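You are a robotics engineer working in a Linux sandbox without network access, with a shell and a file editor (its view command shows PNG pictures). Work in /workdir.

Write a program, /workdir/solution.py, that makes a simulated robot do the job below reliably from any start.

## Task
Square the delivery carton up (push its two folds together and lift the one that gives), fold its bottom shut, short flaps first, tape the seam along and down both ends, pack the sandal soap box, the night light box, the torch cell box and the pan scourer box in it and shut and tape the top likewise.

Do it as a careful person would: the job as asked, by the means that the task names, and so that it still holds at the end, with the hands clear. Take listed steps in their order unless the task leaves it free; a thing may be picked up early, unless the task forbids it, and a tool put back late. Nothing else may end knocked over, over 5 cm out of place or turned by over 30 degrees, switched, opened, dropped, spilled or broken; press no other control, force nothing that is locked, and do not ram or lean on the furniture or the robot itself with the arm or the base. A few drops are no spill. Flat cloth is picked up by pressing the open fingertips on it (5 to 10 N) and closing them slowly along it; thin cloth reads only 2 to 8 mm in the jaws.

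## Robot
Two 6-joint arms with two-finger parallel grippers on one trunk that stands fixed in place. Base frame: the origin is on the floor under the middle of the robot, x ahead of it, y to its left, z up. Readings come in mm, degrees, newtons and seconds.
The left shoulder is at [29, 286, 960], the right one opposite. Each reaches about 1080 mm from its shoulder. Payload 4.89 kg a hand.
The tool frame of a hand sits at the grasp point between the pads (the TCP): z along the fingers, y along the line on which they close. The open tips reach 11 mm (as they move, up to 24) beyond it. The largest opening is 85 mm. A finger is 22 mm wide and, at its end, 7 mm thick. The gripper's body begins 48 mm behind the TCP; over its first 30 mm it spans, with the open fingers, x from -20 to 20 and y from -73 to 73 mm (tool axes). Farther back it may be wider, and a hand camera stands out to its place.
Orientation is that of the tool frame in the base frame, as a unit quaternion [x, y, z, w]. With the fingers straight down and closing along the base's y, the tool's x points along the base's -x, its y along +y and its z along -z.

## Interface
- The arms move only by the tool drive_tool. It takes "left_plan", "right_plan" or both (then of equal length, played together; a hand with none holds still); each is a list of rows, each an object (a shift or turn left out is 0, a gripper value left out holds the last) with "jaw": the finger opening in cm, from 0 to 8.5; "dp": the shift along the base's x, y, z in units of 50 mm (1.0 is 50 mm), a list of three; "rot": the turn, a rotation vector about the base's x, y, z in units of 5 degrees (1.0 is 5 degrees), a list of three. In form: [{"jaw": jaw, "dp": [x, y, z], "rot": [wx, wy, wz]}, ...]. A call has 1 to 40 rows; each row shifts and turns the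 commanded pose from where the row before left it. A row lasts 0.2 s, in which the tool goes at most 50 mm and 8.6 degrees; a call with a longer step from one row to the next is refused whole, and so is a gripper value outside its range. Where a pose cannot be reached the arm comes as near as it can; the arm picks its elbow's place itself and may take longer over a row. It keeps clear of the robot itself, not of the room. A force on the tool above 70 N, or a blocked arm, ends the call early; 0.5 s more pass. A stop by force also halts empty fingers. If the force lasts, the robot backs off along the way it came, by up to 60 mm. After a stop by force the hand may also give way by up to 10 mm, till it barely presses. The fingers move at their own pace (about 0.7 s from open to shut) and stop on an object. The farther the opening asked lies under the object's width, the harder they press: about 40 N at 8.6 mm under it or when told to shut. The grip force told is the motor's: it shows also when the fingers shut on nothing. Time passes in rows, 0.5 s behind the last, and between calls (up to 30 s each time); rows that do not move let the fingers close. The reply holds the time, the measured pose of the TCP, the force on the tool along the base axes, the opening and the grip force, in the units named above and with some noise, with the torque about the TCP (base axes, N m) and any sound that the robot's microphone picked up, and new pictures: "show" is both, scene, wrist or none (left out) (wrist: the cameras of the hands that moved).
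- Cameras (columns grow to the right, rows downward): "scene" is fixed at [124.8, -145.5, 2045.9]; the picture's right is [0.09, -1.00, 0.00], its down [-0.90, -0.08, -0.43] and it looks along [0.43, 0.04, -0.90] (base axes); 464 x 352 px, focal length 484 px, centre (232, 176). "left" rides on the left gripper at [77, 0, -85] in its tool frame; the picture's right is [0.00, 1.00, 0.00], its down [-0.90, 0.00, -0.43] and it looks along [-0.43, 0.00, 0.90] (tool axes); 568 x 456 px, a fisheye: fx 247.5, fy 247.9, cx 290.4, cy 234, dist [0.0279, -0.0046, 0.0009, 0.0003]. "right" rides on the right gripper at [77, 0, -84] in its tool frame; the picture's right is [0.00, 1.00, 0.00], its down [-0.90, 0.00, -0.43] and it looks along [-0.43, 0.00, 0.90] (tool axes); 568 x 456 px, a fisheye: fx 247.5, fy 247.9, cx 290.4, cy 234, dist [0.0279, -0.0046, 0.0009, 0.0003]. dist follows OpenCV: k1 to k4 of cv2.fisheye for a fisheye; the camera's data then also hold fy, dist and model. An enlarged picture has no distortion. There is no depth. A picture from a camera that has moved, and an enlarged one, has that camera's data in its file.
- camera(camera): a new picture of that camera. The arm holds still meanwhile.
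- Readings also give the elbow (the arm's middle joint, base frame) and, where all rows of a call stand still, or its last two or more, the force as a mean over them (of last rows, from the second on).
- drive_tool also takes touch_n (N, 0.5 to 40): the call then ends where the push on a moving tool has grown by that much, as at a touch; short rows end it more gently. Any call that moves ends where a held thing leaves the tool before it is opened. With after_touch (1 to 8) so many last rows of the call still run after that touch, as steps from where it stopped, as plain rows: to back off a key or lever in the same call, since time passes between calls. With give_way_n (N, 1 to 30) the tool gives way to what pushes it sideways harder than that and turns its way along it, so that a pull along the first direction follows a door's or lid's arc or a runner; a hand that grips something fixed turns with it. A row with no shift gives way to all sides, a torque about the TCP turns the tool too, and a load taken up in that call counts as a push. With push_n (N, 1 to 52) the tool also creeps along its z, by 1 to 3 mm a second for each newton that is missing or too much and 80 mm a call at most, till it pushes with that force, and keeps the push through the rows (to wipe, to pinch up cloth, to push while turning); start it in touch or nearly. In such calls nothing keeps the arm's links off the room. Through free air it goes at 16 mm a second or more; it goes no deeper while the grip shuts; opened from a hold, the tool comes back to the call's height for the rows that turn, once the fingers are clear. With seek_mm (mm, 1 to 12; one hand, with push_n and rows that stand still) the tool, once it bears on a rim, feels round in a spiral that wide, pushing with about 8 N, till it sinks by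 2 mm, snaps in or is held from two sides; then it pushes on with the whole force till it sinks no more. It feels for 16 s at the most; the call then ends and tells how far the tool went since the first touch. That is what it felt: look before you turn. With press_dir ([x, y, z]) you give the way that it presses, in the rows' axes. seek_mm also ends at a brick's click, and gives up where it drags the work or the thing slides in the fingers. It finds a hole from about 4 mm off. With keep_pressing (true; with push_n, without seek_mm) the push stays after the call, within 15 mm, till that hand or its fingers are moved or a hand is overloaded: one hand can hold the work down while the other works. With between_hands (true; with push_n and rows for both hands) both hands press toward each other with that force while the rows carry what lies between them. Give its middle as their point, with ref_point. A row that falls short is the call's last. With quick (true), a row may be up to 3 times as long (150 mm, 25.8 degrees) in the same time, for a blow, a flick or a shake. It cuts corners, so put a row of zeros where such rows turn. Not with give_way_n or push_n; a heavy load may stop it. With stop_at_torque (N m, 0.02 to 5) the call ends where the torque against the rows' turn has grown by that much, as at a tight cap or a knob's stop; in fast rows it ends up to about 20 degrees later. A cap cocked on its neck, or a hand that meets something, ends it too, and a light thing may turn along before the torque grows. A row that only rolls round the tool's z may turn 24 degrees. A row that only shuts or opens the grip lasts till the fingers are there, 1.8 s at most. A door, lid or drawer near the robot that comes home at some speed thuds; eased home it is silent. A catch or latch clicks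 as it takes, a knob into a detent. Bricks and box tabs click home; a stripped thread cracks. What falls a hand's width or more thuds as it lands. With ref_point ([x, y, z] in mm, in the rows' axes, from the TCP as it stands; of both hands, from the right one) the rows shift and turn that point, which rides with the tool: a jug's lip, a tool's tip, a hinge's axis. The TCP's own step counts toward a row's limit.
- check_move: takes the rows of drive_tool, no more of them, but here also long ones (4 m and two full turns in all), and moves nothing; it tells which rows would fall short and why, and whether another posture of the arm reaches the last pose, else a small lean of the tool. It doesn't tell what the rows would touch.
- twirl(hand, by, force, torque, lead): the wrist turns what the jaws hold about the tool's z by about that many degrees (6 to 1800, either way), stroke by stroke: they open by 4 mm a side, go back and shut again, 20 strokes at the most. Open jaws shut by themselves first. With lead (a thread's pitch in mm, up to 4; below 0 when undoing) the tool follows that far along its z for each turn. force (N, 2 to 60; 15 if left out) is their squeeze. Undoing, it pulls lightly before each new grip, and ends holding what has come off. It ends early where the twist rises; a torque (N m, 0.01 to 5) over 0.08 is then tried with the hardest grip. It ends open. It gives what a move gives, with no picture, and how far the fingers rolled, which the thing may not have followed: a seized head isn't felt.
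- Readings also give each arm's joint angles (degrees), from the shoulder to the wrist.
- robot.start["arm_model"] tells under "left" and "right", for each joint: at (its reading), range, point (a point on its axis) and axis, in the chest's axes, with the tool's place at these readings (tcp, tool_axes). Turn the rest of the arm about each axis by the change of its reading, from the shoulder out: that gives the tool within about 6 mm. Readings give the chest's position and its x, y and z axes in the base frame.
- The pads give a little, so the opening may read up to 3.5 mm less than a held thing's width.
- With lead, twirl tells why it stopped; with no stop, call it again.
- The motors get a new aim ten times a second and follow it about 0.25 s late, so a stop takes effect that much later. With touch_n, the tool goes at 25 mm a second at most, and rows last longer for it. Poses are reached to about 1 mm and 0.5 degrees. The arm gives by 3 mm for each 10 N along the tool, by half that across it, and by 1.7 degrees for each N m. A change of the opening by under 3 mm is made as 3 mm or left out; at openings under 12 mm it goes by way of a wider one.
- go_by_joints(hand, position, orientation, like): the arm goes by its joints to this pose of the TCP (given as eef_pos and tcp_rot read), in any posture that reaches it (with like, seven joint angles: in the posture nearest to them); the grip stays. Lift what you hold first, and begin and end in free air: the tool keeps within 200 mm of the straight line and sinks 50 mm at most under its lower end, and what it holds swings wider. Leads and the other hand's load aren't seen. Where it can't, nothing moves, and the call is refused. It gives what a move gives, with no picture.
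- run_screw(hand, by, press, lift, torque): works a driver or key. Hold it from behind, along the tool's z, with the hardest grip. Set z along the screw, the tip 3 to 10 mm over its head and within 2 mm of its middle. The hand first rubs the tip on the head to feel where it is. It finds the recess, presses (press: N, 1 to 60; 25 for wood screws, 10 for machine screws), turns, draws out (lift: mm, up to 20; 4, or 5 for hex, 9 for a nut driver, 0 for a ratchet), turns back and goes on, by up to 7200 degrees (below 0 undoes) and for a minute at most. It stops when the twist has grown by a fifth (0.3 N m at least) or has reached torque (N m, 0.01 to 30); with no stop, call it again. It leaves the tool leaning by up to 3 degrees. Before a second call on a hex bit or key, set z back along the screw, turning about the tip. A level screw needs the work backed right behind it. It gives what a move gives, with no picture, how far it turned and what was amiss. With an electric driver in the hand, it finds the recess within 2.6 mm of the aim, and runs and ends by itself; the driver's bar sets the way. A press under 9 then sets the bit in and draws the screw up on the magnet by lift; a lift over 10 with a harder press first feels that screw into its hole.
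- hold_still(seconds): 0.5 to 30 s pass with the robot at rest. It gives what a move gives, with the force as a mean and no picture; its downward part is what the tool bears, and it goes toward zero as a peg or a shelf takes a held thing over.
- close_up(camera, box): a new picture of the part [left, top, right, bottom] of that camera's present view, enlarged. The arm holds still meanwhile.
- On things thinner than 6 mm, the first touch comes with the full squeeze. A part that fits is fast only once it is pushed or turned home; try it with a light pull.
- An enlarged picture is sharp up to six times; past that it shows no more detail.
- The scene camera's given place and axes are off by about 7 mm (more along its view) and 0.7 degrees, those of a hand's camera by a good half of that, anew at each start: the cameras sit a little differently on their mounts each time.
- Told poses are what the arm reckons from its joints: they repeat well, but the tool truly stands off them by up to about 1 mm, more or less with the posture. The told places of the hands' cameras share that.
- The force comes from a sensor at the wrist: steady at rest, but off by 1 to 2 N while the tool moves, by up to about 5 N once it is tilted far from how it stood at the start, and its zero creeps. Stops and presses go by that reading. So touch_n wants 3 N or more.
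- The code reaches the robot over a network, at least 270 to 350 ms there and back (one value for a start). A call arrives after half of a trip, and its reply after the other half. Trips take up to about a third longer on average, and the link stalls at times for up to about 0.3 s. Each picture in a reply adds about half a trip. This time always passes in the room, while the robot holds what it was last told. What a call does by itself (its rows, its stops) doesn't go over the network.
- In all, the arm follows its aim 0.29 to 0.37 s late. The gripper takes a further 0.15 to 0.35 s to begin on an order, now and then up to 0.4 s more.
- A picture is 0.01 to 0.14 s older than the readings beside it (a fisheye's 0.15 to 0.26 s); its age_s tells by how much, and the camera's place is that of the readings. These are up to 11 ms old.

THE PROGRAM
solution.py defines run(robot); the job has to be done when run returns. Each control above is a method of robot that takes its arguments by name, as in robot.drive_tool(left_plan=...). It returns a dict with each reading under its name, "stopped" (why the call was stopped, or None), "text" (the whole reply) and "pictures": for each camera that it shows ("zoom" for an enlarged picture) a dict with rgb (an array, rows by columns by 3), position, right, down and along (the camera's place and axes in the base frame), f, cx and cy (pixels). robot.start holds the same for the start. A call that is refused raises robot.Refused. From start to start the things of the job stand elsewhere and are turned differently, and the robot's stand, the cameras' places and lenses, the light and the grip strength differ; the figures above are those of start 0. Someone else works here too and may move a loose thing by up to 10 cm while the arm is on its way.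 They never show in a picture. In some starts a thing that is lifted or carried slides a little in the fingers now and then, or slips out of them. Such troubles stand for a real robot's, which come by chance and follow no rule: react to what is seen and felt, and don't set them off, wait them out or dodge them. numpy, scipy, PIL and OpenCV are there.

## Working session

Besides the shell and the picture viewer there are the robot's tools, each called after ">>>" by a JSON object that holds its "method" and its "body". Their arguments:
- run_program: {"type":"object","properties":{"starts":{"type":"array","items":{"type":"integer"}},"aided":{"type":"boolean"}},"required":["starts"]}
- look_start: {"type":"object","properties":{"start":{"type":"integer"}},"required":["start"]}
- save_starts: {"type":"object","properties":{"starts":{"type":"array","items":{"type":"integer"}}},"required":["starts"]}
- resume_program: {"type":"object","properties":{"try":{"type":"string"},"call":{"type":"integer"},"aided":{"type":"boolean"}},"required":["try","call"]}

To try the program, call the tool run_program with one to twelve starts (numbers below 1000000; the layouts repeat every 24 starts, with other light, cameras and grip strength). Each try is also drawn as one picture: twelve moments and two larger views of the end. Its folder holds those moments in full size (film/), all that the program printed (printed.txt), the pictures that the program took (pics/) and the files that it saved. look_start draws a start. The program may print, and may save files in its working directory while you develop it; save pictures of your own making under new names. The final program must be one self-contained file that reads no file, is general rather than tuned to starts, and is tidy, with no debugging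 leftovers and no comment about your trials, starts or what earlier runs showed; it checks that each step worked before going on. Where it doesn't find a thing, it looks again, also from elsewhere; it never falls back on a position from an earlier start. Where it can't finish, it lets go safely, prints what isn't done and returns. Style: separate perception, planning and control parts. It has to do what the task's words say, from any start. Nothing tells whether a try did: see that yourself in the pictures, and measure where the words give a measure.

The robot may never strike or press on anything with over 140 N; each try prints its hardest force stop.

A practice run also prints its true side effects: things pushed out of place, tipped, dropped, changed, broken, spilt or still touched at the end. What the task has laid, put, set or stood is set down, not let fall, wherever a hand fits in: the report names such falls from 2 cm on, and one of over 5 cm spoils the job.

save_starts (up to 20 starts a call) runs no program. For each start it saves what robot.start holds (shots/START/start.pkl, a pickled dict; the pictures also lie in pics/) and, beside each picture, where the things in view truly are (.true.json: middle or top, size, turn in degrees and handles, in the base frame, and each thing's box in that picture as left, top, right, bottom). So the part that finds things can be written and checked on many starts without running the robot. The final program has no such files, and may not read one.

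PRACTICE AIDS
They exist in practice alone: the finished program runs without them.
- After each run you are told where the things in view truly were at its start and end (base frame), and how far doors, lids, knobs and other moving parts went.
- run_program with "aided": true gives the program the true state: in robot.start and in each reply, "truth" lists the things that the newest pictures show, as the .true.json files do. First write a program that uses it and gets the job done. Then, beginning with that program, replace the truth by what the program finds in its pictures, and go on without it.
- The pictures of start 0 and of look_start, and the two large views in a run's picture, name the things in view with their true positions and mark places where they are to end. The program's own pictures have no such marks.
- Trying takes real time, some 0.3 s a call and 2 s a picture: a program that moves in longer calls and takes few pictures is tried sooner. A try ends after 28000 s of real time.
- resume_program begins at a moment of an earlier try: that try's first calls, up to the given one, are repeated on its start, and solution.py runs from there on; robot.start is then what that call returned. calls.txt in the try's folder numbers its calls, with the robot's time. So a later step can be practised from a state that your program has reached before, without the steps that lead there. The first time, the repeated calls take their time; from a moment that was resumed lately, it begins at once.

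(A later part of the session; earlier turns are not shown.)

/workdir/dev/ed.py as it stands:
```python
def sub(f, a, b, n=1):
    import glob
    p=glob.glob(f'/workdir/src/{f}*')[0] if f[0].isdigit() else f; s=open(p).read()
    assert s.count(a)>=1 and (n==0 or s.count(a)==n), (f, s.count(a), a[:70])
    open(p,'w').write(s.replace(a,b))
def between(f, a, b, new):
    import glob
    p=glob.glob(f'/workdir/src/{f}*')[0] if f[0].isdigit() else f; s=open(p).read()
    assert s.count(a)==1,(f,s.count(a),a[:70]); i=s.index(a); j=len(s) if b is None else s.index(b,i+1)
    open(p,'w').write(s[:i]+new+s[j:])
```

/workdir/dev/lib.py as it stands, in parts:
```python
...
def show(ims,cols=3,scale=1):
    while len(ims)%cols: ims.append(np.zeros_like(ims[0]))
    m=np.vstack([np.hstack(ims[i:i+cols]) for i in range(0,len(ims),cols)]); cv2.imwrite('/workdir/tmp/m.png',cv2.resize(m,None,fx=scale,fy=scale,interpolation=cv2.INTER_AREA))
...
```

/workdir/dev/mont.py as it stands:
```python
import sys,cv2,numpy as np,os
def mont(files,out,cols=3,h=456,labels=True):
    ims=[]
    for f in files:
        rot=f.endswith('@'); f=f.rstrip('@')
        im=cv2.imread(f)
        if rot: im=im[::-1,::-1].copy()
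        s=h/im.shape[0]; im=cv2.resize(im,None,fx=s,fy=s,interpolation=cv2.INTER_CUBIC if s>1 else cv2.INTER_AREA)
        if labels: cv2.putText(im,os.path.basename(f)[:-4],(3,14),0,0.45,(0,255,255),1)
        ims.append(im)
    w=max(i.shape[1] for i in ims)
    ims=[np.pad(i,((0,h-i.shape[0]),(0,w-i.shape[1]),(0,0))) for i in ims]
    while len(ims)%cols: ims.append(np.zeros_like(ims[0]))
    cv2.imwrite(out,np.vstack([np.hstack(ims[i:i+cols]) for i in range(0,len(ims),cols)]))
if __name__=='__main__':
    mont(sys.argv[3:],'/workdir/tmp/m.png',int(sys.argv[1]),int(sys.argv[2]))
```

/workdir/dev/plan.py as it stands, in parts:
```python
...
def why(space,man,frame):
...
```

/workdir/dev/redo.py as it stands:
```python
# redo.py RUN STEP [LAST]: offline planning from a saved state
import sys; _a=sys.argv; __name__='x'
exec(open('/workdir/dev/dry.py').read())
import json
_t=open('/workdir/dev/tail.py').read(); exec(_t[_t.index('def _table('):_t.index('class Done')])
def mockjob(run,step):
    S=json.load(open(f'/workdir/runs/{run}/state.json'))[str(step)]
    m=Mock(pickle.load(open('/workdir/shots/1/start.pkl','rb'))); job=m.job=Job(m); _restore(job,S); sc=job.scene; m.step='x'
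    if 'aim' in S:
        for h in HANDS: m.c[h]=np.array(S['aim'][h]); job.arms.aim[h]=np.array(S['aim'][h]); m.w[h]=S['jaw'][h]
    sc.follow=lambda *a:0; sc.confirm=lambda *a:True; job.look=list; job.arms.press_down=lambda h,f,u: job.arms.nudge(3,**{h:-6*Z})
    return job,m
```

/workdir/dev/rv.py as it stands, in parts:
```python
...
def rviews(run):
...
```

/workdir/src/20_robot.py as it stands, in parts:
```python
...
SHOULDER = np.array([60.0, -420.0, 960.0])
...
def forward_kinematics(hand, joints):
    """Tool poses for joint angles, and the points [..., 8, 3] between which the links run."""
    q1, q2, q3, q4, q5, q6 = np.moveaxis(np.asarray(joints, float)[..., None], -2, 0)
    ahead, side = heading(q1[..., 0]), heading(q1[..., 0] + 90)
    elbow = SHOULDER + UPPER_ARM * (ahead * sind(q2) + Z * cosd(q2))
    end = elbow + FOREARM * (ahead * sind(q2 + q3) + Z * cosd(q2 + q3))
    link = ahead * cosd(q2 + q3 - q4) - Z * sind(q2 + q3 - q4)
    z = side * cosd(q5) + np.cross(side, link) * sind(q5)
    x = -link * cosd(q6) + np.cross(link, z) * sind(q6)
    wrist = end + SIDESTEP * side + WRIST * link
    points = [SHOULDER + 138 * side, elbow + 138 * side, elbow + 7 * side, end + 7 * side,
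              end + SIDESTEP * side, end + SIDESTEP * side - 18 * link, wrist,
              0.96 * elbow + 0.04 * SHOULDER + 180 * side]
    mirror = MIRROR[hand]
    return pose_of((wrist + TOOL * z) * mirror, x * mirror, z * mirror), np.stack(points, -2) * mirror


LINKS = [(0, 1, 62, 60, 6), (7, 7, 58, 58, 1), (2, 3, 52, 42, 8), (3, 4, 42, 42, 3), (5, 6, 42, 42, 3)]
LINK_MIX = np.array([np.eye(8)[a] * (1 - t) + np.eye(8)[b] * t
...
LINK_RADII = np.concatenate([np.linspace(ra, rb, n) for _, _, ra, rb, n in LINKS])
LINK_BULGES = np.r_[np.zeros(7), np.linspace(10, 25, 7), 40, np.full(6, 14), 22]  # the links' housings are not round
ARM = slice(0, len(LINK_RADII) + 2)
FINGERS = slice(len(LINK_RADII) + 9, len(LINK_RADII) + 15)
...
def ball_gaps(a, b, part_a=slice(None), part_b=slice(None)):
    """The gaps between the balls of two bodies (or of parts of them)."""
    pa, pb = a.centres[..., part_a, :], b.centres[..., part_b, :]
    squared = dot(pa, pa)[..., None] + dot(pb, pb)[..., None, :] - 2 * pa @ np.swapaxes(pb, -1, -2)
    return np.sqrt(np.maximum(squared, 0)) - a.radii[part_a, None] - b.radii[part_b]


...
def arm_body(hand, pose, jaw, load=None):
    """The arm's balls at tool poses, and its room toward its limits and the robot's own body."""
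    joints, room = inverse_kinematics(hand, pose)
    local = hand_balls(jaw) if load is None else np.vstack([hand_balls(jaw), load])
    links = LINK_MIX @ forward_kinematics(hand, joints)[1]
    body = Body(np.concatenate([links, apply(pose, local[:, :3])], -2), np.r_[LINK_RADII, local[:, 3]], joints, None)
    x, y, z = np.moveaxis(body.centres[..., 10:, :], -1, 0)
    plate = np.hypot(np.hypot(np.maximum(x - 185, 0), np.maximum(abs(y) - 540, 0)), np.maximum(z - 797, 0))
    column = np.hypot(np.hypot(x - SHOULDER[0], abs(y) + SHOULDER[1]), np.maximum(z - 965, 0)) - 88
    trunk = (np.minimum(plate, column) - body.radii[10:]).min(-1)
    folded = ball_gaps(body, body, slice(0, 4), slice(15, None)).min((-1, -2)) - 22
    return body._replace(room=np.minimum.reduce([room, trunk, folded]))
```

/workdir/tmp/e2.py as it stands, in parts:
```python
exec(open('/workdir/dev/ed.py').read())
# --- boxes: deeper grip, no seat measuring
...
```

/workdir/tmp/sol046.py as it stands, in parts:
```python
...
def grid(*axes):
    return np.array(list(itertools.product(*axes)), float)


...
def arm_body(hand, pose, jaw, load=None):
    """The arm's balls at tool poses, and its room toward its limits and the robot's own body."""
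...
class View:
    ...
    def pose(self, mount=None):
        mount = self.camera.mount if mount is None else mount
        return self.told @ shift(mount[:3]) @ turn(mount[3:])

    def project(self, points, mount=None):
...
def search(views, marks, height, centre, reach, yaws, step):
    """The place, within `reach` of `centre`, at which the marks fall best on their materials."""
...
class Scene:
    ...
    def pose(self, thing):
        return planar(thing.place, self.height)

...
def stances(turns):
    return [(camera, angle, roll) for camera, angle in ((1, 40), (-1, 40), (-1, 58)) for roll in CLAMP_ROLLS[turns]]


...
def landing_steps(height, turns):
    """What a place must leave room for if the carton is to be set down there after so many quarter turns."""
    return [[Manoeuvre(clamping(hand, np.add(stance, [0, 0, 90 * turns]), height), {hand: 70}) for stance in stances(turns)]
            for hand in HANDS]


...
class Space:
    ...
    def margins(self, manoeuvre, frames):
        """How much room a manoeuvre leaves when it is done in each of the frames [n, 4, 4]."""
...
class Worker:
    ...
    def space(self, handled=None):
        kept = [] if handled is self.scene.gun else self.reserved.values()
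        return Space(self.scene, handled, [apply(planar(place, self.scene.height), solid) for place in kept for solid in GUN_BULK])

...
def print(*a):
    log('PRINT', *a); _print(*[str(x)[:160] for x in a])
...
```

```bash
cd /workdir && sed -n 1,140p src/40_vision.py
```

```text
# ======================================================================================
# Perception: cameras, colours, and the fit of a shape's outline to pictures
# ======================================================================================
def ramp(value, low, high):
    return np.clip((value - low) / (high - low), 0, 1).astype(np.float32)


def lookup(image, pixels):
    """The image's values at pixels [..., 2], 0 outside of it."""
    flat = np.clip(pixels.reshape(-1, 2), -9, 9999).astype(np.float32)
    padded = np.vstack([flat, np.zeros((-len(flat) % 1024, 2), np.float32)]).reshape(-1, 1024, 2)
    return cv2.remap(image, padded, None, cv2.INTER_LINEAR).ravel()[:len(flat)].reshape(pixels.shape[:-1])


class Camera:
    """What is learnt about one camera: its mount's error and the table's hue in its pictures."""

    def __init__(self):
        self.mount = np.zeros(6)
        self.table_hue = np.zeros(2)


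class View:
    """One picture with its geometry and its maps of how much each pixel looks like a material."""

    def __init__(self, picture, camera):
        self.data, self.camera = picture, camera
        self.told = pose_of(picture["position"], np.array(picture["right"]), picture["along"])
        rgb = cv2.GaussianBlur(np.asarray(picture["rgb"], np.float32), (0, 0), 0.6)
        self.hue = -np.diff(np.log(rgb + 6), axis=-1)
        self.light = rgb.mean(-1) / np.percentile(rgb.mean(-1), 92)
        self.clipped = rgb.max(-1) > 250
        self.maps = {}

    def pose(self, mount=None):
        mount = self.camera.mount if mount is None else mount
        return self.told @ shift(mount[:3]) @ turn(mount[3:])

    def project(self, points, mount=None):
        pose, data = self.pose(mount), self.data
        pose = pose.astype(points.dtype)
        x, y, z = np.moveaxis((points - pose[:3, 3]) @ pose[:3, :3], -1, 0)
        if data.get("model") == "fisheye":
            off_axis = np.hypot(x, y) + 1e-9
            angle = np.arctan2(off_axis, z)
            (k1, k2, k3, k4), square = map(float, data["dist"]), angle ** 2
            scale = angle * (1 + square * (k1 + square * (k2 + square * (k3 + square * k4)))) / off_axis
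        else:
            scale = 1 / np.maximum(z, 1e-3)
        return np.stack([data["cx"] + data["f"] * x * scale, data["cy"] + data.get("fy", data["f"]) * y * scale], -1)

    def likeness(self, material):
        if material not in self.maps:
            self.maps[material] = self._classify(material)
        return self.maps[material]

    def _classify(self, material):
        red, yellow = np.moveaxis(self.hue - self.camera.table_hue, -1, 0)
        warm, light = red + yellow, self.light
        if isinstance(material, Goods):
            distance = np.hypot(red - material.hue[0], yellow - material.hue[1])
            own = ramp(distance, 0.42, 0.25)
            if material is TORCH_CELLS:
                own = ramp(distance, 0.25, 0.12) * ramp(light, 0.55, 0.4)
            if material is SOAP:
                own = np.maximum(own, ramp(red - yellow, 0.06, 0.16) * ramp(warm, 0, 0.12) * ramp(red, 0.7, 0.55))
            own = own * ramp(light, 0.04, 0.08)
            close_by = ramp(cv2.GaussianBlur(own, (0, 0), 4), 0.03, 0.1)
            stripe = ramp(light, 0.45, 0.6) * (1 - self.likeness("tray")) * (1 - self.likeness("table"))
            return np.maximum(own, close_by * stripe * (1 - self.likeness("card") * (material is not TORCH_CELLS)))
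        rules = {
            "seen": lambda: np.maximum(ramp(light, 0.25, 0.36), ramp(np.hypot(red + 0.03, yellow + 0.11), 0.14, 0.24)),
            "above fingers": lambda: np.maximum(self.likeness("seen"), ramp(light, 0.03, 0.06) * self._upper_half()),
            "card": lambda: ramp(warm, 0.05, 0.25) * ramp(abs(red - 0.4 * warm), 0.25, 0.15),
            "red": lambda: ramp(red - 0.3 * yellow, 0.25, 0.65) * ramp(yellow, -0.35, -0.25),
            "roll": lambda: np.maximum(ramp(warm, 0.3, 0.6) * ramp(yellow, -0.35, -0.25), self.likeness("red")),
            "tray": lambda: ramp(warm, -0.3, -0.55) * ramp(yellow, -0.05, -0.2),
            "table": lambda: (np.maximum(ramp(abs(warm - 0.01), 0.11, 0.06), self.clipped * ramp(warm, -0.13, -0.09))
                              * ramp(abs(red), 0.12, 0.08) * ramp(light, 0.3, 0.45)),
            "paper": lambda: np.maximum(ramp(warm, -0.04, -0.1), self.clipped) * ramp(light, 0.45, 0.6),
            "print": lambda: ramp(warm, -0.06, 0.06),
        }
        return rules[material]().astype(np.float32)

    def known(self, material):
        """Where a pixel tells something: the robot's dark parts hide all but dark goods."""
        if material == "table":
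            return self.likeness("seen") * np.where(self.clipped, np.float32(0.2), np.float32(1))
        return self.likeness("above fingers" if material is TORCH_CELLS else "seen")

    def _upper_half(self):
        rows = np.arange(len(self.light))[:, None]
        return (rows < self.data["cy"] + 15) | (self.data.get("model") != "fisheye")


def learn_table_hue(views):
    """The table is the largest bright, faintly warm surface in a camera's first pictures."""
    for camera in {view.camera for view in views}:
        hues = np.vstack([v.hue[(v.light > 0.6) & ~v.clipped] for v in views if v.camera is camera])
        warm = hues.sum(1)
        centres = np.arange(0.06, 0.3, 0.01)
        best = centres[np.argmax([(abs(warm - c) < 0.025).sum() for c in centres])]
        camera.table_hue = np.median(hues[abs(warm - best) < 0.03], axis=0)


def outline(view, solids, spacing):
    """Samples on the solids' common outline: weights of the corners, and directions along and out."""
    corners = np.vstack(solids)
    eye = view.pose()[:3, 3]
    gaze = pose_of(eye, X + 0.3 * Y, corners.mean(0) - eye)

    def flatten(points):
        local = (points - eye) @ gaze[:3, :3]
        return 300 * local[..., :2] / np.maximum(local[..., 2:], 5)

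    weights, tangents, outwards, hulls, first = [], [], [], [], 0
    for solid in solids:
        hull = first + cv2.convexHull(flatten(solid).astype(np.float32), returnPoints=False).ravel()
        hulls.append(flatten(corners[hull]))
        for a, b in zip(hull, np.roll(hull, -1)):
            count = max(1, int(np.linalg.norm(corners[b] - corners[a]) / spacing))
            t = (np.arange(count) + 0.5) / count
            block = np.zeros((count, len(corners)))
            block[:, a], block[:, b] = 1 - t, t
            out = unit(np.cross(corners[b] - corners[a], corners[a] - eye))
            weights.append(block)
            tangents += [unit(corners[b] - corners[a])] * count
            outwards += [out * np.sign(out @ (corners[a] - solid.mean(0)))] * count
        first += len(solid)
    weights, tangents, outwards = np.vstack(weights), np.array(tangents), np.array(outwards)
    beside = flatten(weights @ corners + 0.8 * outwards)
    free = np.ones(len(weights), bool)
    for hull in hulls:
        edges, offsets = np.roll(hull, -1, 0) - hull, beside[:, None] - hull
        side = edges[:, 0] * offsets[..., 1] - edges[:, 1] * offsets[..., 0]
        free &= (side > 0).any(1) & (side < 0).any(1)
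    return weights[free], tangents[free], outwards[free]


def silhouette(parts, rim):
```

```bash
cd /workdir && cat > tmp/v3.py <<'E'
exec(open('/workdir/dev/rv.py').read())
V=rviews('046_start37'); v=V[41]
P=grid(np.arange(-300,300,2.),np.arange(-300,300,2.),[797]); px=v.project(P); print(P[np.linalg.norm(px-[516,180],axis=1).argmin()])
im=cv2.resize(v.data['rgb'][...,::-1].copy(),None,fx=2,fy=2); im=(255*(im/255)**.6).astype(np.uint8)
V2=rviews('046_start37')
ims=[(255*(cv2.resize(V[c].data['rgb'][...,::-1].copy(),None,fx=1,fy=1)/255)**.6).astype(np.uint8) for c in (41,61,62,64,65,67)]
show(ims,3)
E
python3 tmp/v3.py; tail -40 runs/041*/solution.py
```

```text
[-80.   4. 797.]
            d,w=difference(P,Q); r.append({'dp':list(d/50),'rot':list(w/5)}); P=Q
        return r
    g=gun_grip(45)
    groups=[('tape_end',tape_end_options(RIM_ON_FLAPS,g)+tape_end_options(RIM_ON_BOTTOM,g),(20,22),150),('tape_start',tape_start_options(RIM_ON_FLAPS,g),(85,22),60),
            ('long',long_folding_options(RIM_ON_FLAPS)+splaying_options(RIM_ON_BOTTOM)+short_folding_options(RIM_ON_FLAPS),(0,0),110),('rand',None,(85,85),130)]
    for name,opts,jaws,count in groups:
        arms.set_jaws(left=jaws[0],right=jaws[1]); n=0
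        while n<count:
            F=planar(rng.uniform([400,-380,-130],[800,80,-20]),740)
            if opts:
                o=opts[rng.integers(len(opts))]; P={}
                for ph in list(o.phases.values())[:rng.integers(2,len(o.phases)+1)]:
                    t=rng.random()
                    P.update({h:F@p[round(t*(len(p)-1))] for h,p in ph.items()})
            else:
                P={h:pose_of(F[:3,3]+rng.uniform([-150,-150,100],[150,150,400]),heading(rng.uniform(0,360)),leaning(rng.uniform(0,60),heading(rng.uniform(0,360)))) for h in HANDS}
            a,b=[arm_body(h,P[h],j) for h,j in zip(HANDS,jaws)]
            D=np.linalg.norm(a.centres[:,None]-b.centres,axis=-1)-a.radii[:,None]-b.radii; i,j=np.unravel_index(D.argmin(),D.shape)
            if not -20<D.min()<130 or P['left'][2,3]<880: continue
            lead=overhead_way(arms.aim,dict(left=P['left'],right=arms.aim['right'])); B=[arm_body(h,lead[h],85) for h in HANDS]
            if B[0].room.min()<10 or ball_gap(*B).min()<80 or B[0].centres[...,2].min()<850 or B[0].centres[...,0].max()>880: continue
            todo=[]
            for _ in range(60):
                R=shift(rng.normal(0,45,3))@P['right']@turn(rng.normal(0,12,3)); b=arm_body('right',R,jaws[1])
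                D=np.linalg.norm(a.centres[:,None]-b.centres,axis=-1)-a.radii[:,None]-b.radii; i,j=np.unravel_index(D.argmin(),D.shape)
                if min(i,j)>22 and rng.random()<.8: continue
                W=shift(-column(np.linspace(95,-20,30)-D.min())*unit(a.centres[i]-b.centres[j]))@R
                W=np.vstack([overhead_way(arms.aim,dict(left=P['left'],right=W[0]))['right'][4:44:4],W]); b=arm_body('right',W,jaws[1]); gp=ball_gap(a,b)
                if b.room.min()<3 or gp[:11].min()<60 or gp[-1]>5: continue
                todo.append(W)
                if len(todo)==6: break
            if len(todo)<3: continue
            try: arms.glide(lead,48)
            except Failed as e: print(e)
            arms.forget_aims()
            for W in todo:
                try: txt=robot.check_move(right_plan=rows(arms.aim['right'],W))['text']
                except robot.Refused as e: txt='REFUSED '+str(e)
                out.append((name,jaws,dict(left=arms.aim['left'],right=W),txt)); n+=1
    pickle.dump(out,open('probe.pkl','wb'))
```

View /workdir/tmp/m.png

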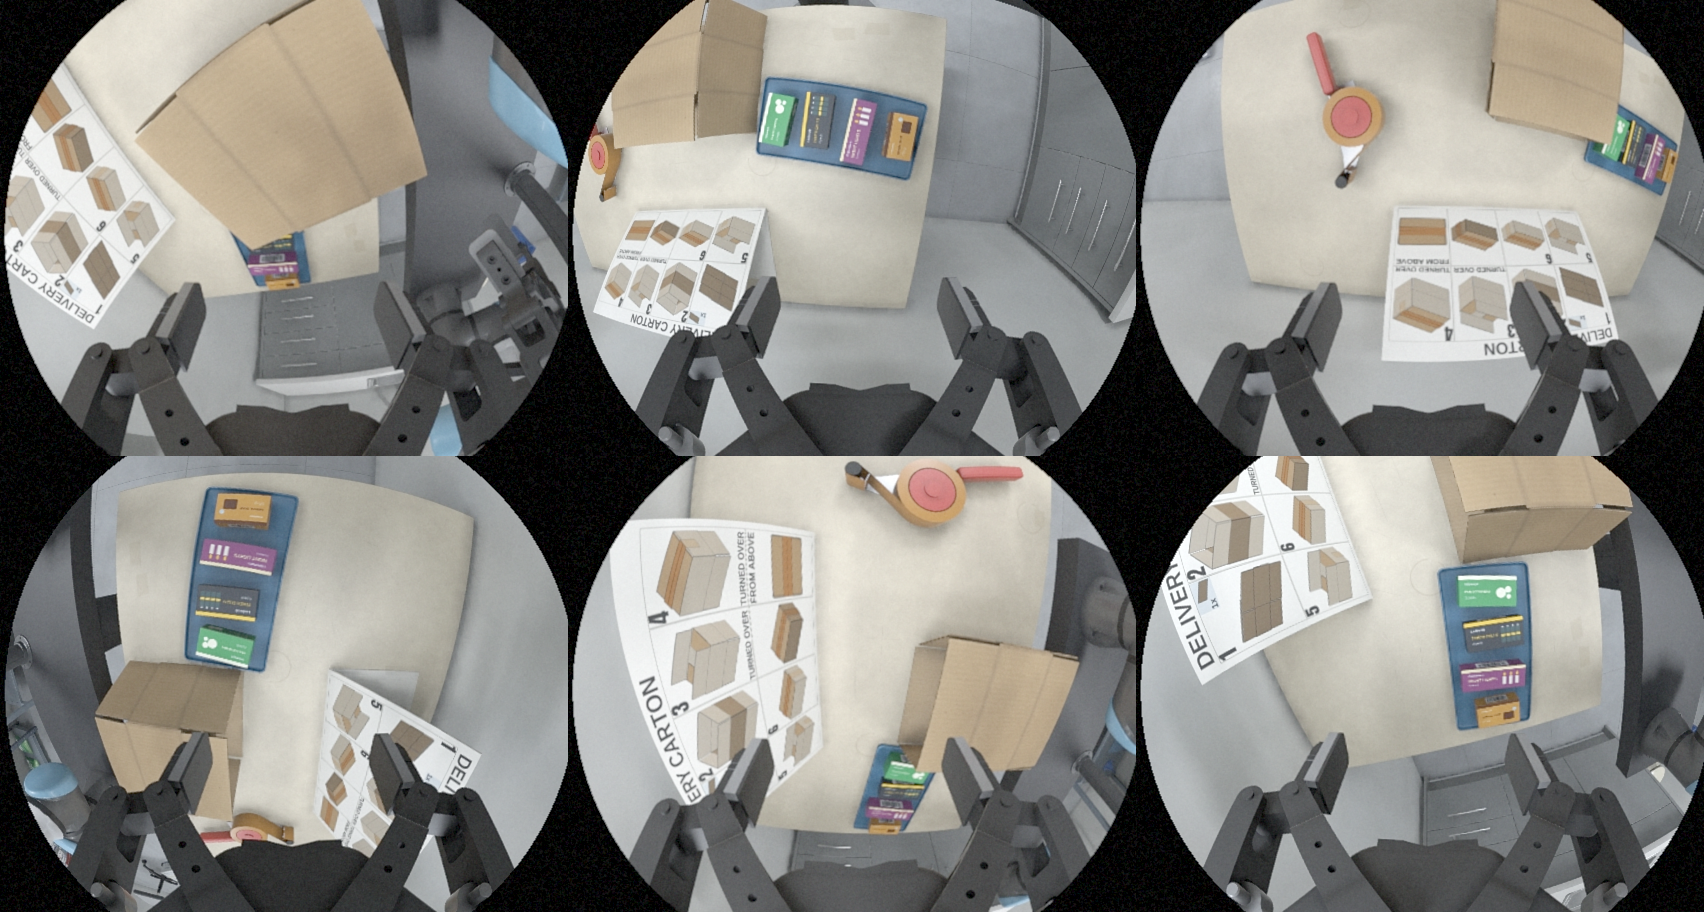

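```bash
cd /workdir && for s in 24 26 27 32 33 35 36 40 43 44 46; do echo "## $s"; grep -A1 "INJECTED" runs/046_start$s/log.txt | grep -v '^--' | cut -c1-120; grep -m3 "rediscover" runs/046_start$s/log.txt | cut -c1-190; done; python3 dev/mont.py 3 352 $(for s in 27 32 33 35 40 43; do ls runs/046_start$s/film/11_*; done)
```

```text
## 24
    INJECTED DROP gun ['tape_seam', 'lay_tape', 'travel', 'glide', 'move', '_drive'] 3 26
  105 t358 travel:1678 r2 R[ 388.    16.6 1071.5] F[ 1.4 -1.3 -2. ] w34/0 
    INJECTED DROP box ['place_box', 'approach', 'travel', 'glide', 'move', '_drive'] 9 15
  257 t833 travel:1678 r2 L[ 633.1    3.  1001.8] F[-0.6 -0.1  0. ] w64/0 heard: thud 
    rediscover sandal soap box True [729.5   3.6 166.3] None Goods(name='sandal soap box', size=(85, 32, 52), hue=(0.27, 0.55)) TRUE [730.   3. 766. 168.]
## 26
    INJECTED DROP gun ['attempt', 'go', 'tape_seam', 'pick_gun', 'move', '_drive'] 1 10
  74 t253 pick_gun:2030 r2 R[ 606.3 -375.7  785.9] F[0.  0.1 0.8] w34/0 
    INJECTED DROP box ['attempt', 'go', 'pack', 'pick_box', 'move', '_drive'] 4 8
  197 t612 pick_box:2239 r2 L[463.4 355.8 822.4] F[-0.2  0.4 -0.7] w65/0 
    rediscover torch cell box True [464.1 350.1  88.4] None Goods(name='torch cell box', size=(104, 52, 28), hue=(-0.11, -0.1)) TRUE [463. 350. 758. -92.]
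## 27
    INJECTED DROP gun ['attempt', 'go', 'tape_seam', 'lay_tape', 'move', '_drive'] 6 12
  164 t519 lay_tape:2206 r2 R[ 244.9   -8.7 1080.6] F[-0.7 -0.7 -0.3] w34/0 
## 32
    INJECTED DROP gun ['attempt', 'go', 'tape_seam', 'lay_tape', 'move', '_drive'] 7 9
  89 t298 lay_tape:2184 r2 R[ 702.6 -247.1 1064.3] F[ 1.4  0.6 -1.2] w34/0 heard: thud 
    rediscover tape gun False [ 719.2 -222.8  -34.1] False  TRUE [ 983. -470.  772.  129.]
    rediscover tape gun False [ 719.2 -222.8  -34.1] False  TRUE [ 983. -470.  772.  129.]
    rediscover tape gun False [ 719.2 -222.8  -34.1] False  TRUE [ 983. -470.  772.  129.]
## 33
    INJECTED DROP gun ['attempt', 'go', 'tape_seam', 'lay_tape', 'move', '_drive'] 6 9
  89 t308 lay_tape:2184 r2 R[ 737.7 -313.  1063.6] F[-0.7  0.1 -0.4] w34/0 heard: thud 
    rediscover tape gun False [ 757.1 -292.   -53.3] False  TRUE [ 973. -584.  772.  124.]
    rediscover tape gun False [ 757.1 -292.   -53.3] False  TRUE [ 973. -584.  772.  124.]
    rediscover tape gun False [ 757.1 -292.   -53.3] False  TRUE [ 973. -584.  772.  124.]
## 35
    INJECTED DROP gun ['go', 'tape_seam', 'lay_tape', 'nudge', 'move', '_drive'] 1 7
  142 t499 lay_tape:2205 r2 R[ 560.   -45.7 1041.3] F[-0.4 -0.3  3.2] w35/4 
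## 36
    INJECTED DROP gun ['go', 'tape_seam', 'lay_tape', 'nudge', 'move', '_drive'] 5 7
  126 t448 lay_tape:2205 r2 R[ 548.    47.1 1040.3] F[-0.4  2.2  0.4] w35/4 
    INJECTED DROP box ['place_box', 'approach', 'travel', 'glide', 'move', '_drive'] 37 40
  299 t1034 travel:1678 r2 L[ 693.4  122.1 1132.7] F[0.  0.6 0.5] w66/0 heard: thud 
    rediscover sandal soap box True [587.7 139.    5.3] None Goods(name='sandal soap box', size=(85, 52, 32), hue=(0.27, 0.55)) TRUE [587. 139. 756.   4.]
## 40
    INJECTED DROP gun ['attempt', 'go', 'tape_seam', 'lay_tape', 'move', '_drive'] 7 9
  131 t417 lay_tape:2184 r2 R[ 869.2 -375.  1063.2] F[-2.9 -0.8 -0.3] w34/0 heard: thud 
    rediscover tape gun False [ 885.4 -350.1  -40.9] False  TRUE [1203. -547.  772.  152.]
    rediscover tape gun False [ 885.4 -350.1  -40.9] False  TRUE [1203. -547.  772.  152.]
    rediscover tape gun False [ 885.4 -350.1  -40.9] False  TRUE [1203. -547.  772.  152.]
## 43
    INJECTED DROP gun ['lay_tape', 'approach', 'travel', 'glide', 'move', '_drive'] 38 40
  94 t337 travel:1678 r2 R[ 870.4 -341.  1194.2] F[2.1 0.8 0.3] w34/0 heard: thud 
    INJECTED DROP box ['place_box', 'approach', 'travel', 'glide', 'move', '_drive'] 26 30
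  266 t914 travel:1678 r2 R[ 759.6 -200.   978.9] F[0.2 0.3 0.3] w64/0 heard: thud 
    rediscover tape gun True [1045.2 -473.5  177.3] True  TRUE [1046. -475.  761.  177.]
    rediscover torch cell box False [ 757.3 -201.3 -136.2] None Goods(name='torch cell box', size=(104, 52, 28), hue=(-0.11, -0.1)) TRUE [ 757. -201.  761. -130.]
    rediscover torch cell box False [ 757.3 -201.3 -136.2] None Goods(name='torch cell box', size=(104, 52, 28), hue=(-0.11, -0.1)) TRUE [ 757. -201.  761. -130.]
## 44
    INJECTED DROP gun ['tape_seam', 'lay_tape', 'travel', 'glide', 'move', '_drive'] 2 26
  124 t411 travel:1678 r2 R[ 514.5 -344.  1127.4] F[-0.8  1.   0.9] w35/3 heard: snap, rip 
    INJECTED DROP box ['attempt', 'go', 'pack', 'pick_box', 'move', '_drive'] 1 8
  321 t1041 pick_box:2239 r2 L[455.9 218.3 792.3] F[ 0.  -0.7 -0.4] w62/0 
## 46
    INJECTED DROP gun ['lay_tape', 'approach', 'travel', 'glide', 'move', '_drive'] 15 30
  104 t348 travel:1678 r2 R[ 795.   -80.9 1221.8] F[ 0.7  1.1 -1.4] w34/0 heard: thud, thud 
    INJECTED DROP box ['place_box', 'approach', 'travel', 'glide', 'move', '_drive'] 17 17
  357 t1157 travel:1678 r2 L[681.2 -39.1 975.8] F[0.  0.3 0.1] w64/0 heard: thud 
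    rediscover tape gun True [ 963.6 -277.6   87.6] False  TRUE [ 963. -277.  769.   87.]
    rediscover sandal soap box False [ 677.9  -39.8 -170.3] None Goods(name='sandal soap box', size=(85, 52, 32), hue=(0.27, 0.55)) TRUE [679. -43. 763.  11.]
    rediscover sandal soap box False [ 677.9  -39.8 -170.3] None Goods(name='sandal soap box', size=(85, 52, 32), hue=(0.27, 0.55)) TRUE [679. -43. 763.  11.]
```

View /workdir/tmp/m.png

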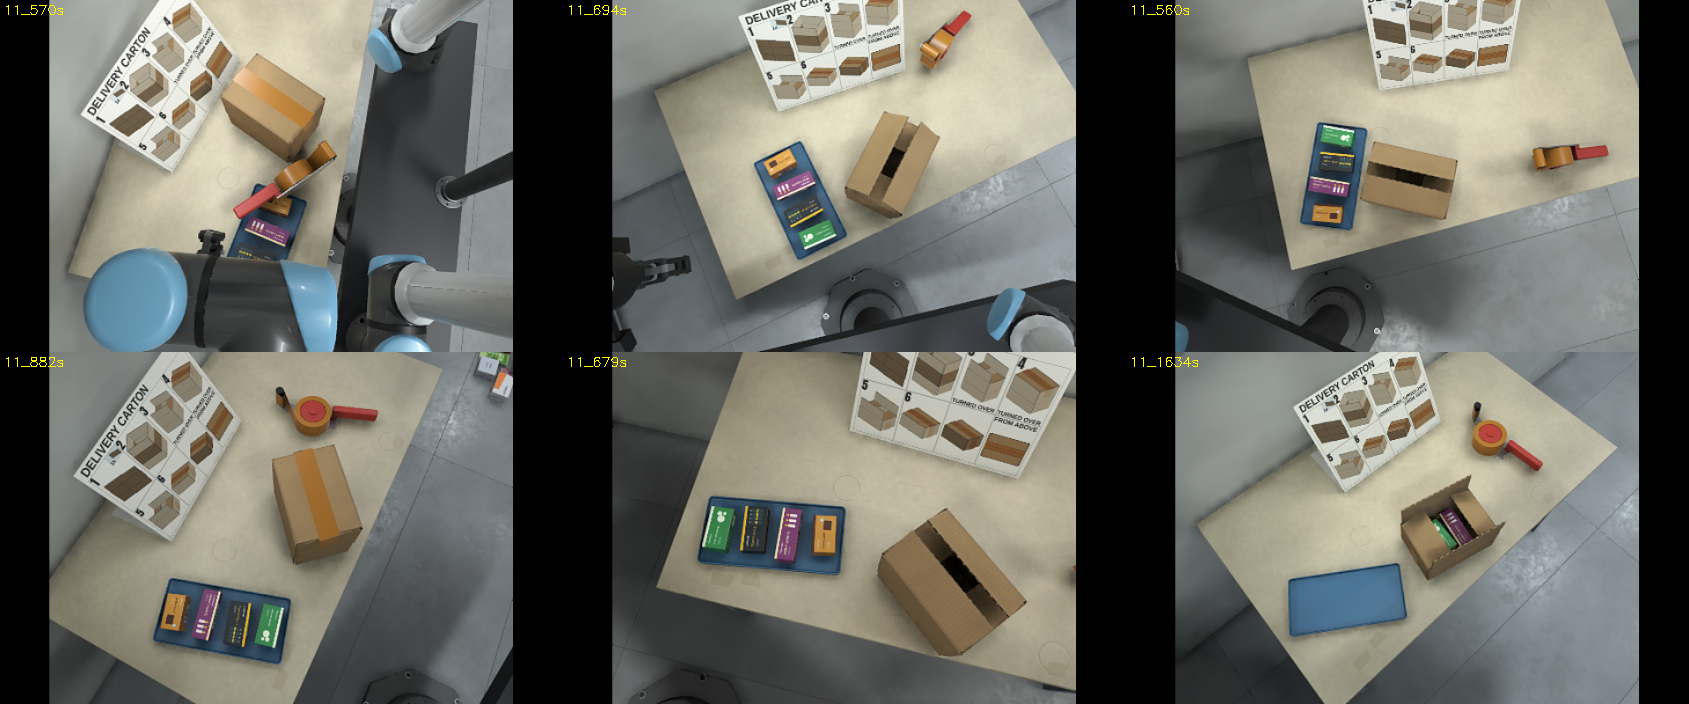

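```bash
cd /workdir
grep -v ' cam ' runs/046_start35/log.txt | grep -E "==|place for|PRINT|locate carton|confirm" | cut -c1-170 | sed -n '6,40p'; echo; sed -n '/== 10/,/== 12/p' runs/046_start44/log.txt | grep -E "place_box|PRINT|locate carton|release|pick_box" | cut -c1-200
```

```text
    confirm 0.9865378287830848 [ 777.2 -182.   -77.5] []
    locate carton [ 848.9 -103.8  -90.1] share 1.00 moved 6.5 spread [0.3 0.3 0.1] TRUE [ 849. -104.  742.  -90.]
    locate carton [ 848.4 -104.5  -90. ] share 0.90 moved 1.1 spread [0.4 0.4 0.1] TRUE [ 849. -104.  742.  -90.]
    confirm 1.0820189531309576 [ 848.7 -104.1  -90.1] []
    locate carton [ 848.4 -190.6  -89.7   88.1] share 0.84 moved 3.6 spread [0.3 0.4 0.2 0.2] TRUE [ 848. -191.  742.  -90.]
== 3 stand the carton up (call 41, t 144)
    place for carton [ 698.4 -190.6  -90. ]
    locate carton [ 848.3 -190.3  -90.    88.1] share 0.90 moved 0.8 spread [0.3 0.4 0.2 0.3] TRUE [ 848. -191.  742.  -90.]
    confirm 0.8100427708990605 [ 848.4 -190.5  -89.9] [88.1]
    locate carton [ 700.6 -188.7  -89.9    1.3   -0.7   -0.7    1.2] share 0.92 moved 3.0 spread [0.3 0.5 0.2 0.6 0.7 1.1 0.5] TRUE [ 622. -192.  866.  -90.]
== 4 fold the bottom shut (call 56, t 202)
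    locate carton [ 699.5 -190.3  -90.6    1.5   -0.     0.3    0.3] share 0.92 moved 3.0 spread [0.5 0.5 0.3 3.2 3.  0.7 0.7] TRUE [ 622. -192.  866.  -90.]
    confirm 3.0376668345607603 [ 700.3 -189.5  -90. ] [ 0.7 -0.  -0.4  1.1]
    locate carton [ 701.9 -190.   -90.2   90.    90.    -2.1    1.4] share 0.89 moved 2.0 spread [0.3 0.4 0.2 4.  4.  0.6 0.5] TRUE [ 623. -190.  866.  -90.]
    locate carton [ 700.9 -190.   -89.9   90.    90.    -1.1    0.3] share 0.90 moved 1.5 spread [0.4 0.4 0.2 4.  4.  0.6 0.6] TRUE [ 623. -190.  866.  -90.]
    confirm 1.4925105335841287 [ 701.5 -190.1  -90.1] [90.  90.  -1.7  0.9]
    locate carton [ 705.5 -192.1  -87.1   90.    90.    55.8   53.1] share 0.82 moved 8.9 spread [0.3 0.5 0.2 4.  4.  2.1 1.1] TRUE [ 627. -191.  866.  -87.]
== 5 tape the bottom (call 79, t 293)
    place for carton [ 730.5 -192.1  -40. ]
    locate carton [ 704.2 -189.9  -87.1   90.    90.    51.9   52.7] share 0.84 moved 2.6 spread [0.2 0.6 0.2 4.  4.  0.7 0.4] TRUE [ 627. -191.  866.  -87.]
    confirm 2.582019131646411 [ 704.5 -191.4  -87.1] [90.  90.  51.6 52.9]
    locate carton [ 731.8 -192.1  -40.8   90.    90.    52.7   53.9] share 0.88 moved 2.5 spread [0.4 0.3 0.2 4.  4.  1.2 0.8] TRUE [ 681. -251.  866.  -41.]
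    confirm 2.195270619514198 [ 825.6 -570.3   32.3] []
    locate carton [ 730.8 -191.3  -40.7   90.    90.    52.1   53. ] share 0.86 moved 1.3 spread [0.4 0.4 0.2 4.  4.  1.  0.7] TRUE [ 681. -251.  866.  -41.]
    confirm 1.2859079030530278 [ 731.4 -191.8  -40.8] [90.  90.  52.3 53.3]
PRINT Could not tape the bottom: what the right hand held has slipped out
== 5 tape the bottom (call 155, t 542)
    confirm None [ 825.6 -570.3   32.3] []
    confirm 3.4408035555186856 [ 846.  -556.3   31.8] []
    locate carton [ 753.5 -211.5  -36.8   90.    90.    86.2   90.4] share 0.80 moved 35.7 spread [0.5 0.4 0.3 4.  4.  1.8 7.7] TRUE [ 708. -274.  866.  -37.]
    confirm None [ 731.4 -191.8  -40.8] [90. 90. 90. 90.]
    locate carton [ 754.4 -211.9  -37.    90.    90.    90.4   90. ] share 0.87 moved 36.4 spread [0.4 0.4 0.3 4.  4.  7.8 8. ] TRUE [ 708. -274.  866.  -37.]
    locate carton [ 753.  -211.3  -36.7   90.    90.    90.4   90.8] share 0.82 moved 2.0 spread [0.4 0.4 0.3 4.  4.  8.  7.8] TRUE [ 708. -274.  866.  -37.]
    confirm 2.0208582091552514 [ 753.6 -211.5  -36.8] [90.  90.  91.  91.1]
    locate carton [ 754.2 -211.8  -36.9   90.    90.    90.    91.2] share 0.85 moved 0.9 spread [0.5 0.5 0.3 4.  4.  8.  7.8] TRUE [ 709. -274.  866.  -37.]

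  273 t896 pick_box:2232 r8 L[549.   91.9 781.4] F[ 0.2 -0.8 -1. ] w60/0 
  274 t899 pick_box:2234 r3 L[548.9  92.  780.9] F[-0.2 -0.8 -0.1] w41/14 
  275 t902 pick_box:2239 r8 L[549.2  92.4 881. ] F[-0.2 -0.9 -1.6] w41/14 
    locate carton [ 479.9 -184.8  -40.    -0.6   -0.1  -19.5  -24.5] share 0.89 moved 0.4 spread [0.7 0.8 0.2 0.9 0.8 0.7 3.9] TRUE [ 529. -126.  792.  -40.]
  278 t916 place_box:2246 r13 L[ 505.4 -200.5  833.8] F[-0.6 -0.5 -0.3] w41/14 
  279 t920 place_box:2248 r17 L[ 505.6 -200.1  798.1] F[ 0.2 -0.3 -1.3] w41/14 stopped in row 15 (left hand): the force on the tool changed by as muc
  280 t922 release:1659 r3 L[ 505.5 -200.1  798.5] F[-0.1  0.  -0.2] w48/0 
  281 t925 place_box:2253 r10 L[ 503.9 -200.3  981.6] F[ 0.  -0.8 -0.3] w48/0 
    locate carton [ 483.  -185.2  -40.5    0.8    0.7  -20.3  -22.8] share 0.87 moved 3.8 spread [0.4 0.4 0.2 0.6 0.7 0.6 0.8] TRUE [ 532. -127.  792.  -41.]
  287 t938 pick_box:2232 r9 L[610.6  44.2 776.1] F[ 0.5 -0.3  0.3] w70/0 
  288 t941 pick_box:2234 r3 L[610.6  44.1 776.4] F[2.7 0.  3. ] w52/18 
  289 t943 pick_box:2239 r8 L[609.9  44.1 875.4] F[-0.2 -0.2 -1.5] w52/18 
    locate carton [ 482.  -186.   -40.4   -0.3   -0.5  -19.3  -26.1] share 0.91 moved 1.6 spread [0.8 0.6 0.2 0.8 1.  0.7 2. ] TRUE [ 532. -127.  792.  -41.]
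  292 t955 place_box:2246 r13 L[ 458.6 -160.   829.8] F[ 0.2 -0.5 -1.5] w52/18 
  293 t959 place_box:2248 r17 L[ 458.7 -160.4  795.1] F[-0.4  0.2  1.7] w52/18 stopped in row 15 (left hand): the force on the tool changed by as muc
PRINT Could not pack the sandal soap box: the sandal soap box does not go all the way down
  300 t985 release:1659 r3 L[604.8  39.9 776.6] F[ 0.2 -0.5 -0.6] w70/0 
  304 t995 pick_box:2232 r8 L[605.6  39.8 776.4] F[ 0.1 -1.  -0.9] w70/0 
  305 t997 pick_box:2234 r3 L[605.5  39.9 776.4] F[-0.5 -1.2 -0.5] w52/17 
  306 t999 pick_box:2239 r8 L[605.2  39.8 875.8] F[-0.7 -0.3 -2.5] w52/18 
    locate carton [ 482.  -186.   -40.4   -0.3   -0.4  -19.3  -25.5] share 0.91 moved 1.2 spread [0.8 0.6 0.2 0.8 1.  0.7 2. ] TRUE [ 532. -127.  792.  -41.]
  309 t1014 place_box:2246 r13 L[ 458.4 -160.5  829.4] F[ 0.5 -0.6 -1.2] w52/18 
  310 t1018 place_box:2248 r17 L[ 458.6 -160.6  795.3] F[0.1 0.6 1.1] w52/18 stopped in row 14 (left hand): the force on the tool changed by as muc
  311 t1020 release:1659 r3 L[ 458.7 -160.6  795.4] F[0.7 0.2 0. ] w58/0 
  312 t1023 place_box:2253 r10 L[ 458.1 -159.9  976.1] F[ 0.2  0.1 -0.2] w58/0 
    locate carton [ 483.1 -185.   -40.4    0.5    0.4  -20.7  -22.2] share 0.90 moved 0.8 spread [0.4 0.4 0.2 0.6 0.6 0.6 0.8] TRUE [ 532. -127.  792.  -41.]
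```

```bash
cd /workdir && cat > dev/lowstat.py <<'E'
import sys,glob,re
for r in sorted(glob.glob(f'/workdir/runs/{sys.argv[1]}_*')):
    L=open(r+'/log.txt').read().split('\n'); out=[]; name=''; flaps=''
    for a,b in zip(L,L[1:]):
        if a.startswith('=='): name=a.split()[4][:5]
        if 'confirm' in a and a.count('[')==2: flaps=' '.join(f'{float(x):.0f}' for x in a.split('[')[2].strip(' ]').split()[2:])
        if 'place_box' in a and ('release' in b or 'PRINT' in b):
            m=re.search(r'([LR])\[([^\]]*)\] F\[([^\]]*)\]',a); out.append(f"{name} {m[1]}{float(m[2].split()[2]):.0f}{'*' if 'stopped' in a else ''} F{m[3].split()[2]} ({flaps})")
    print(r[-2:],' | '.join(out))
E
python3 dev/lowstat.py 042; python3 dev/lowstat.py 046
```

```text
28 torch R787 F-2.8 (-23 -20) | night R792* F1.4 (-23 -19) | sanda L792* F-2.1 (-23 -20) | pan L829 F-1.4 (-23 -19)
29 torch L785* F-0.7 (-20 -23) | night L794* F1.2 (-20 -23) | sanda L793* F-0.6 (-20 -22) | pan L829 F0.1 (-20 -22)
30 torch L788* F-1.9 (-20 -24) | night L804* F-2.3 (-20 -24) | sanda L789* F0.3 (-20 -24) | pan L832* F0.7 (-20 -23)
31 torch L782 F-2.1 (-23 -20) | night L792 F1. (-23 -20) | sanda L791* F-1.6 (-23 -21) | pan L828 F-0.4 (-23 -20)
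34 torch L786* F-2. (-18 -24) | night L793* F0.2 (-18 -23) | sanda L790* F-1.6 (-18 -24) | pan L828 F-0.3 (-18 -23)
38 torch R782* F-1.8 (-19 -22) | night R793* F0.9 (-20 -22) | sanda L792* F-0.8 (-20 -22) | pan R828 F0.2 (-20 -21)
39 torch L787 F-2.8 (-23 -19) | night L797 F-0.1 (-23 -19) | sanda L797* F0.2 (-23 -19) | pan L828 F-0.3 (-23 -19)
41 torch L790* F-0.6 (-23 -20) | night L793* F0.4 (-23 -20) | sanda L793* F-1.4 (-23 -19) | pan L828 F0.1 (-23 -19)
42 torch R782 F-0.8 (-23 -19) | night L792 F0.9 (-23 -20) | sanda L790* F-1.2 (-23 -20) | pan L828 F0.9 (-23 -19)
43 
45 torch R785* F-0.4 (-22 -21) | night R792* F1. (-22 -21) | sanda L792* F-1.5 (-22 -21) | pan L827 F0.2 (-22 -21)
47 torch L785* F-1.5 (-24 -19) | night L793* F1.1 (-24 -18) | sanda L786 F-0.7 (-24 -17) | pan L828 F0.3 (-24 -17)
24 torch L784* F-1.2 (-19 -22) | night L793* F1.1 (-20 -22) | sanda L807* F0.8 (-20 -22) | pan L836* F-0.4 (-20 -22)
26 torch L780 F-2.4 (-23 -19) | night L793* F0.5 (-23 -19)
27 
32 
33 
35 
36 torch L779 F-0.9 (-23 -18) | night L794* F0.8 (-23 -18) | sanda R790* F-0.4 (-23 -18) | pan L822 F0.1 (-23 -18)
37 
40 
43 night R813* F0.9 (-24 -18) | night R813* F0.7 (-24 -18) | sanda R807* F1.3 (-24 -17) | sanda R807* F1.7 (-24 -17) | pan R849* F1.9 (-24 -17) | pan R848* F1.5 (-24 -18)
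44 torch L780 F-1.4 (-20 -24) | night L798* F-1.3 (-20 -24) | sanda L795* F1.7 (-20 -23) | sanda L795* F1.1 (-20 -24) | pan L822 F-0.9 (-20 -23)
46 torch R779 F-0.1 (-24 -18) | night L793* F0.8 (-23 -19)
```

```bash
cd /workdir && cat > tmp/v3.py <<'E'
exec(open('/workdir/dev/rv.py').read())
job,m=mockjob('046_start35',6); sc=job.scene; sp=job.space(sc.carton); F=sc.pose(sc.carton); print(sc.carton.place)
for opts in landing_steps(job.middle,0):
    for st,o in zip(stances(0),opts): print(st,round(float(sp.margins(o,F[None])[0])),why(sp,o,F),[round(float(arm_body(h,F@p,70).room.min())) for ph in o.phases.values() for h,p in ph.items()])
E
python3 tmp/v3.py
```

```text
[ 754.2 -211.8  -36.9]
(1, 40, 0) -17 {'lroom': (-17, 'squeeze')} [-16, -17, -17]
(1, 40, -25) 45 {} [45, 46, 46]
(1, 40, -50) 59 {} [76, 77, 78]
(1, 40, 25) 20 {} [20, 22, 23]
(-1, 40, 0) 83 {} [214, 228, 233]
(-1, 40, -25) 65 {} [150, 151, 151]
(-1, 40, -50) 59 {} [76, 77, 78]
(-1, 40, 25) 68 {} [208, 215, 216]
(-1, 58, 0) 84 {} [229, 228, 220]
(-1, 58, -25) 76 {} [127, 127, 128]
(-1, 58, -50) 31 {} [31, 32, 33]
(-1, 58, 25) 76 {} [201, 202, 203]
(1, 40, 0) -132 {'rroom': (-132, 'hover')} [-132, -86, -63]
(1, 40, -25) -90 {'rroom': (-90, 'hover')} [-90, -48, -48]
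(1, 40, -50) -63 {'rroom': (-63, 'hover')} [-63, -48, 6]
(1, 40, 25) -180 {'rroom': (-180, 'hover')} [-180, -136, -115]
(-1, 40, 0) -132 {'rroom': (-132, 'hover')} [-132, -86, -63]
(-1, 40, -25) -90 {'rroom': (-90, 'hover')} [-90, -48, -48]
(-1, 40, -50) -63 {'rroom': (-63, 'hover')} [-63, -48, 6]
(-1, 40, 25) -180 {'rroom': (-180, 'hover')} [-180, -136, -115]
(-1, 58, 0) -78 {'rroom': (-78, 'hover')} [-78, -48, -48]
(-1, 58, -25) -48 {'rroom': (-48, 'hover')} [-48, 19, 22]
(-1, 58, -50) -5 {'rroom': (-5, 'squeeze')} [3, -4, -5]
(-1, 58, 25) -143 {'rroom': (-143, 'hover')} [-143, -96, -76]
```

```bash
cd /workdir && cp -r src tmp/src_before_posture && python3 - <<'E'
exec(open('/workdir/dev/ed.py').read())
# robot model
sub('20','[..., 8, 3] between','[..., 9, 3] between')
sub('20','''0.96 * elbow + 0.04 * SHOULDER + 180 * side]''','''0.96 * elbow + 0.04 * SHOULDER + 180 * side, SHOULDER + 175 * side]''')
between('20','LINKS = [','ARM = slice','''LINKS = [(8, 8, 58, 58, 1), (0, 1, 62, 60, 6), (7, 7, 58, 58, 1), (2, 3, 52, 42, 8), (3, 4, 42, 42, 3), (5, 6, 42, 42, 3)]
LINK_MIX = np.array([np.eye(9)[a] * (1 - t) + np.eye(9)[b] * t
                     for a, b, _, _, n in LINKS for t in np.linspace(0, 1, n)])
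LINK_RADII = np.concatenate([np.linspace(ra, rb, n) for _, _, ra, rb, n in LINKS])
LINK_BULGES = np.r_[18, 12, np.zeros(6), np.linspace(10, 25, 7), 40, np.full(6, 14), 22]  # the links' housings are not round
''')
sub('20','(3, 4, 42, 42, 3)','(3, 4, 52, 42, 3)')
sub('20','40, np.full(6, 14), 22]','40, 4, 9, np.full(4, 14), 22]')
sub('20','body.centres[..., 10:, :]','body.centres[..., 11:, :]')
sub('20','''    trunk = (np.minimum(plate, column) - body.radii[10:]).min(-1)
    folded = ball_gaps(body, body, slice(0, 4), slice(15, None))''','''    mast = np.hypot(x + 80, y) - 85
    trunk = (np.minimum.reduce([plate, column, mast]) - body.radii[11:]).min(-1)
    folded = ball_gaps(body, body, slice(1, 5), slice(17, None))''')
E
sed -n 58,68p src/20_robot.py; cat dev/ed.py; cat src/10_geometry.py | grep -A3 '^def ' | grep -E '^def|"""'
```

```text
LINK_BULGES = np.r_[18, 12, np.zeros(6), np.linspace(10, 25, 7), 40, 4, 9, np.full(4, 14), 22]  # the links' housings are not round
ARM = slice(0, len(LINK_RADII) + 2)
FINGERS = slice(len(LINK_RADII) + 9, len(LINK_RADII) + 15)
Body = namedtuple("Body", "centres radii joints room")


def hand_balls(jaw):
    """Wrist, camera, gripper body and fingers as rows of x, y, z, radius in the tool frame."""
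    balls = [(0, 0, -258, 41), (0, 0, -200, 41), (0, 0, -140, 40), (0, 0, -85, 28), (81, 0, -98, 19),
             (52, 0, -110, 14), (-37, 0, -100, 19)]
    for depth, out, radius in ((-65, 42 + jaw / 7, 20), (-32, jaw / 2 + 15, 16), (-8, jaw / 2 + 5, 12),
def sub(f, a, b, n=1):
    import glob
    p=glob.glob(f'/workdir/src/{f}*')[0] if f[0].isdigit() else f; s=open(p).read()
    assert s.count(a)>=1 and (n==0 or s.count(a)==n), (f, s.count(a), a[:70])
    open(p,'w').write(s.replace(a,b))
def between(f, a, b, new):
    import glob
    p=glob.glob(f'/workdir/src/{f}*')[0] if f[0].isdigit() else f; s=open(p).read()
    assert s.count(a)==1,(f,s.count(a),a[:70]); i=s.index(a); j=len(s) if b is None else s.index(b,i+1)
    open(p,'w').write(s[:i]+new+s[j:])
def sind(angle):
def cosd(angle):
def unit(v):
def dot(a, b):
def wrap(angle, period=360):
def heading(azimuth):
def pose_of(point, x, z):
    """Poses at `point` with the z axis along `z` and the x axis as near to `x` as can be."""
def shift(v):
def turn(rotvec):
def planar(place, height):
    """Poses of things that stand level at places (x, y, yaw)."""
def place_of(pose):
def apply(pose, points):
    """Points [n, 3] carried by poses [..., 4, 4], as [..., n, 3]."""
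def difference(a, b):
    """Shift and rotation vector, along the base axes, that lead from pose a to pose b."""
def blend(a, b, t):
def grid(*axes):
```

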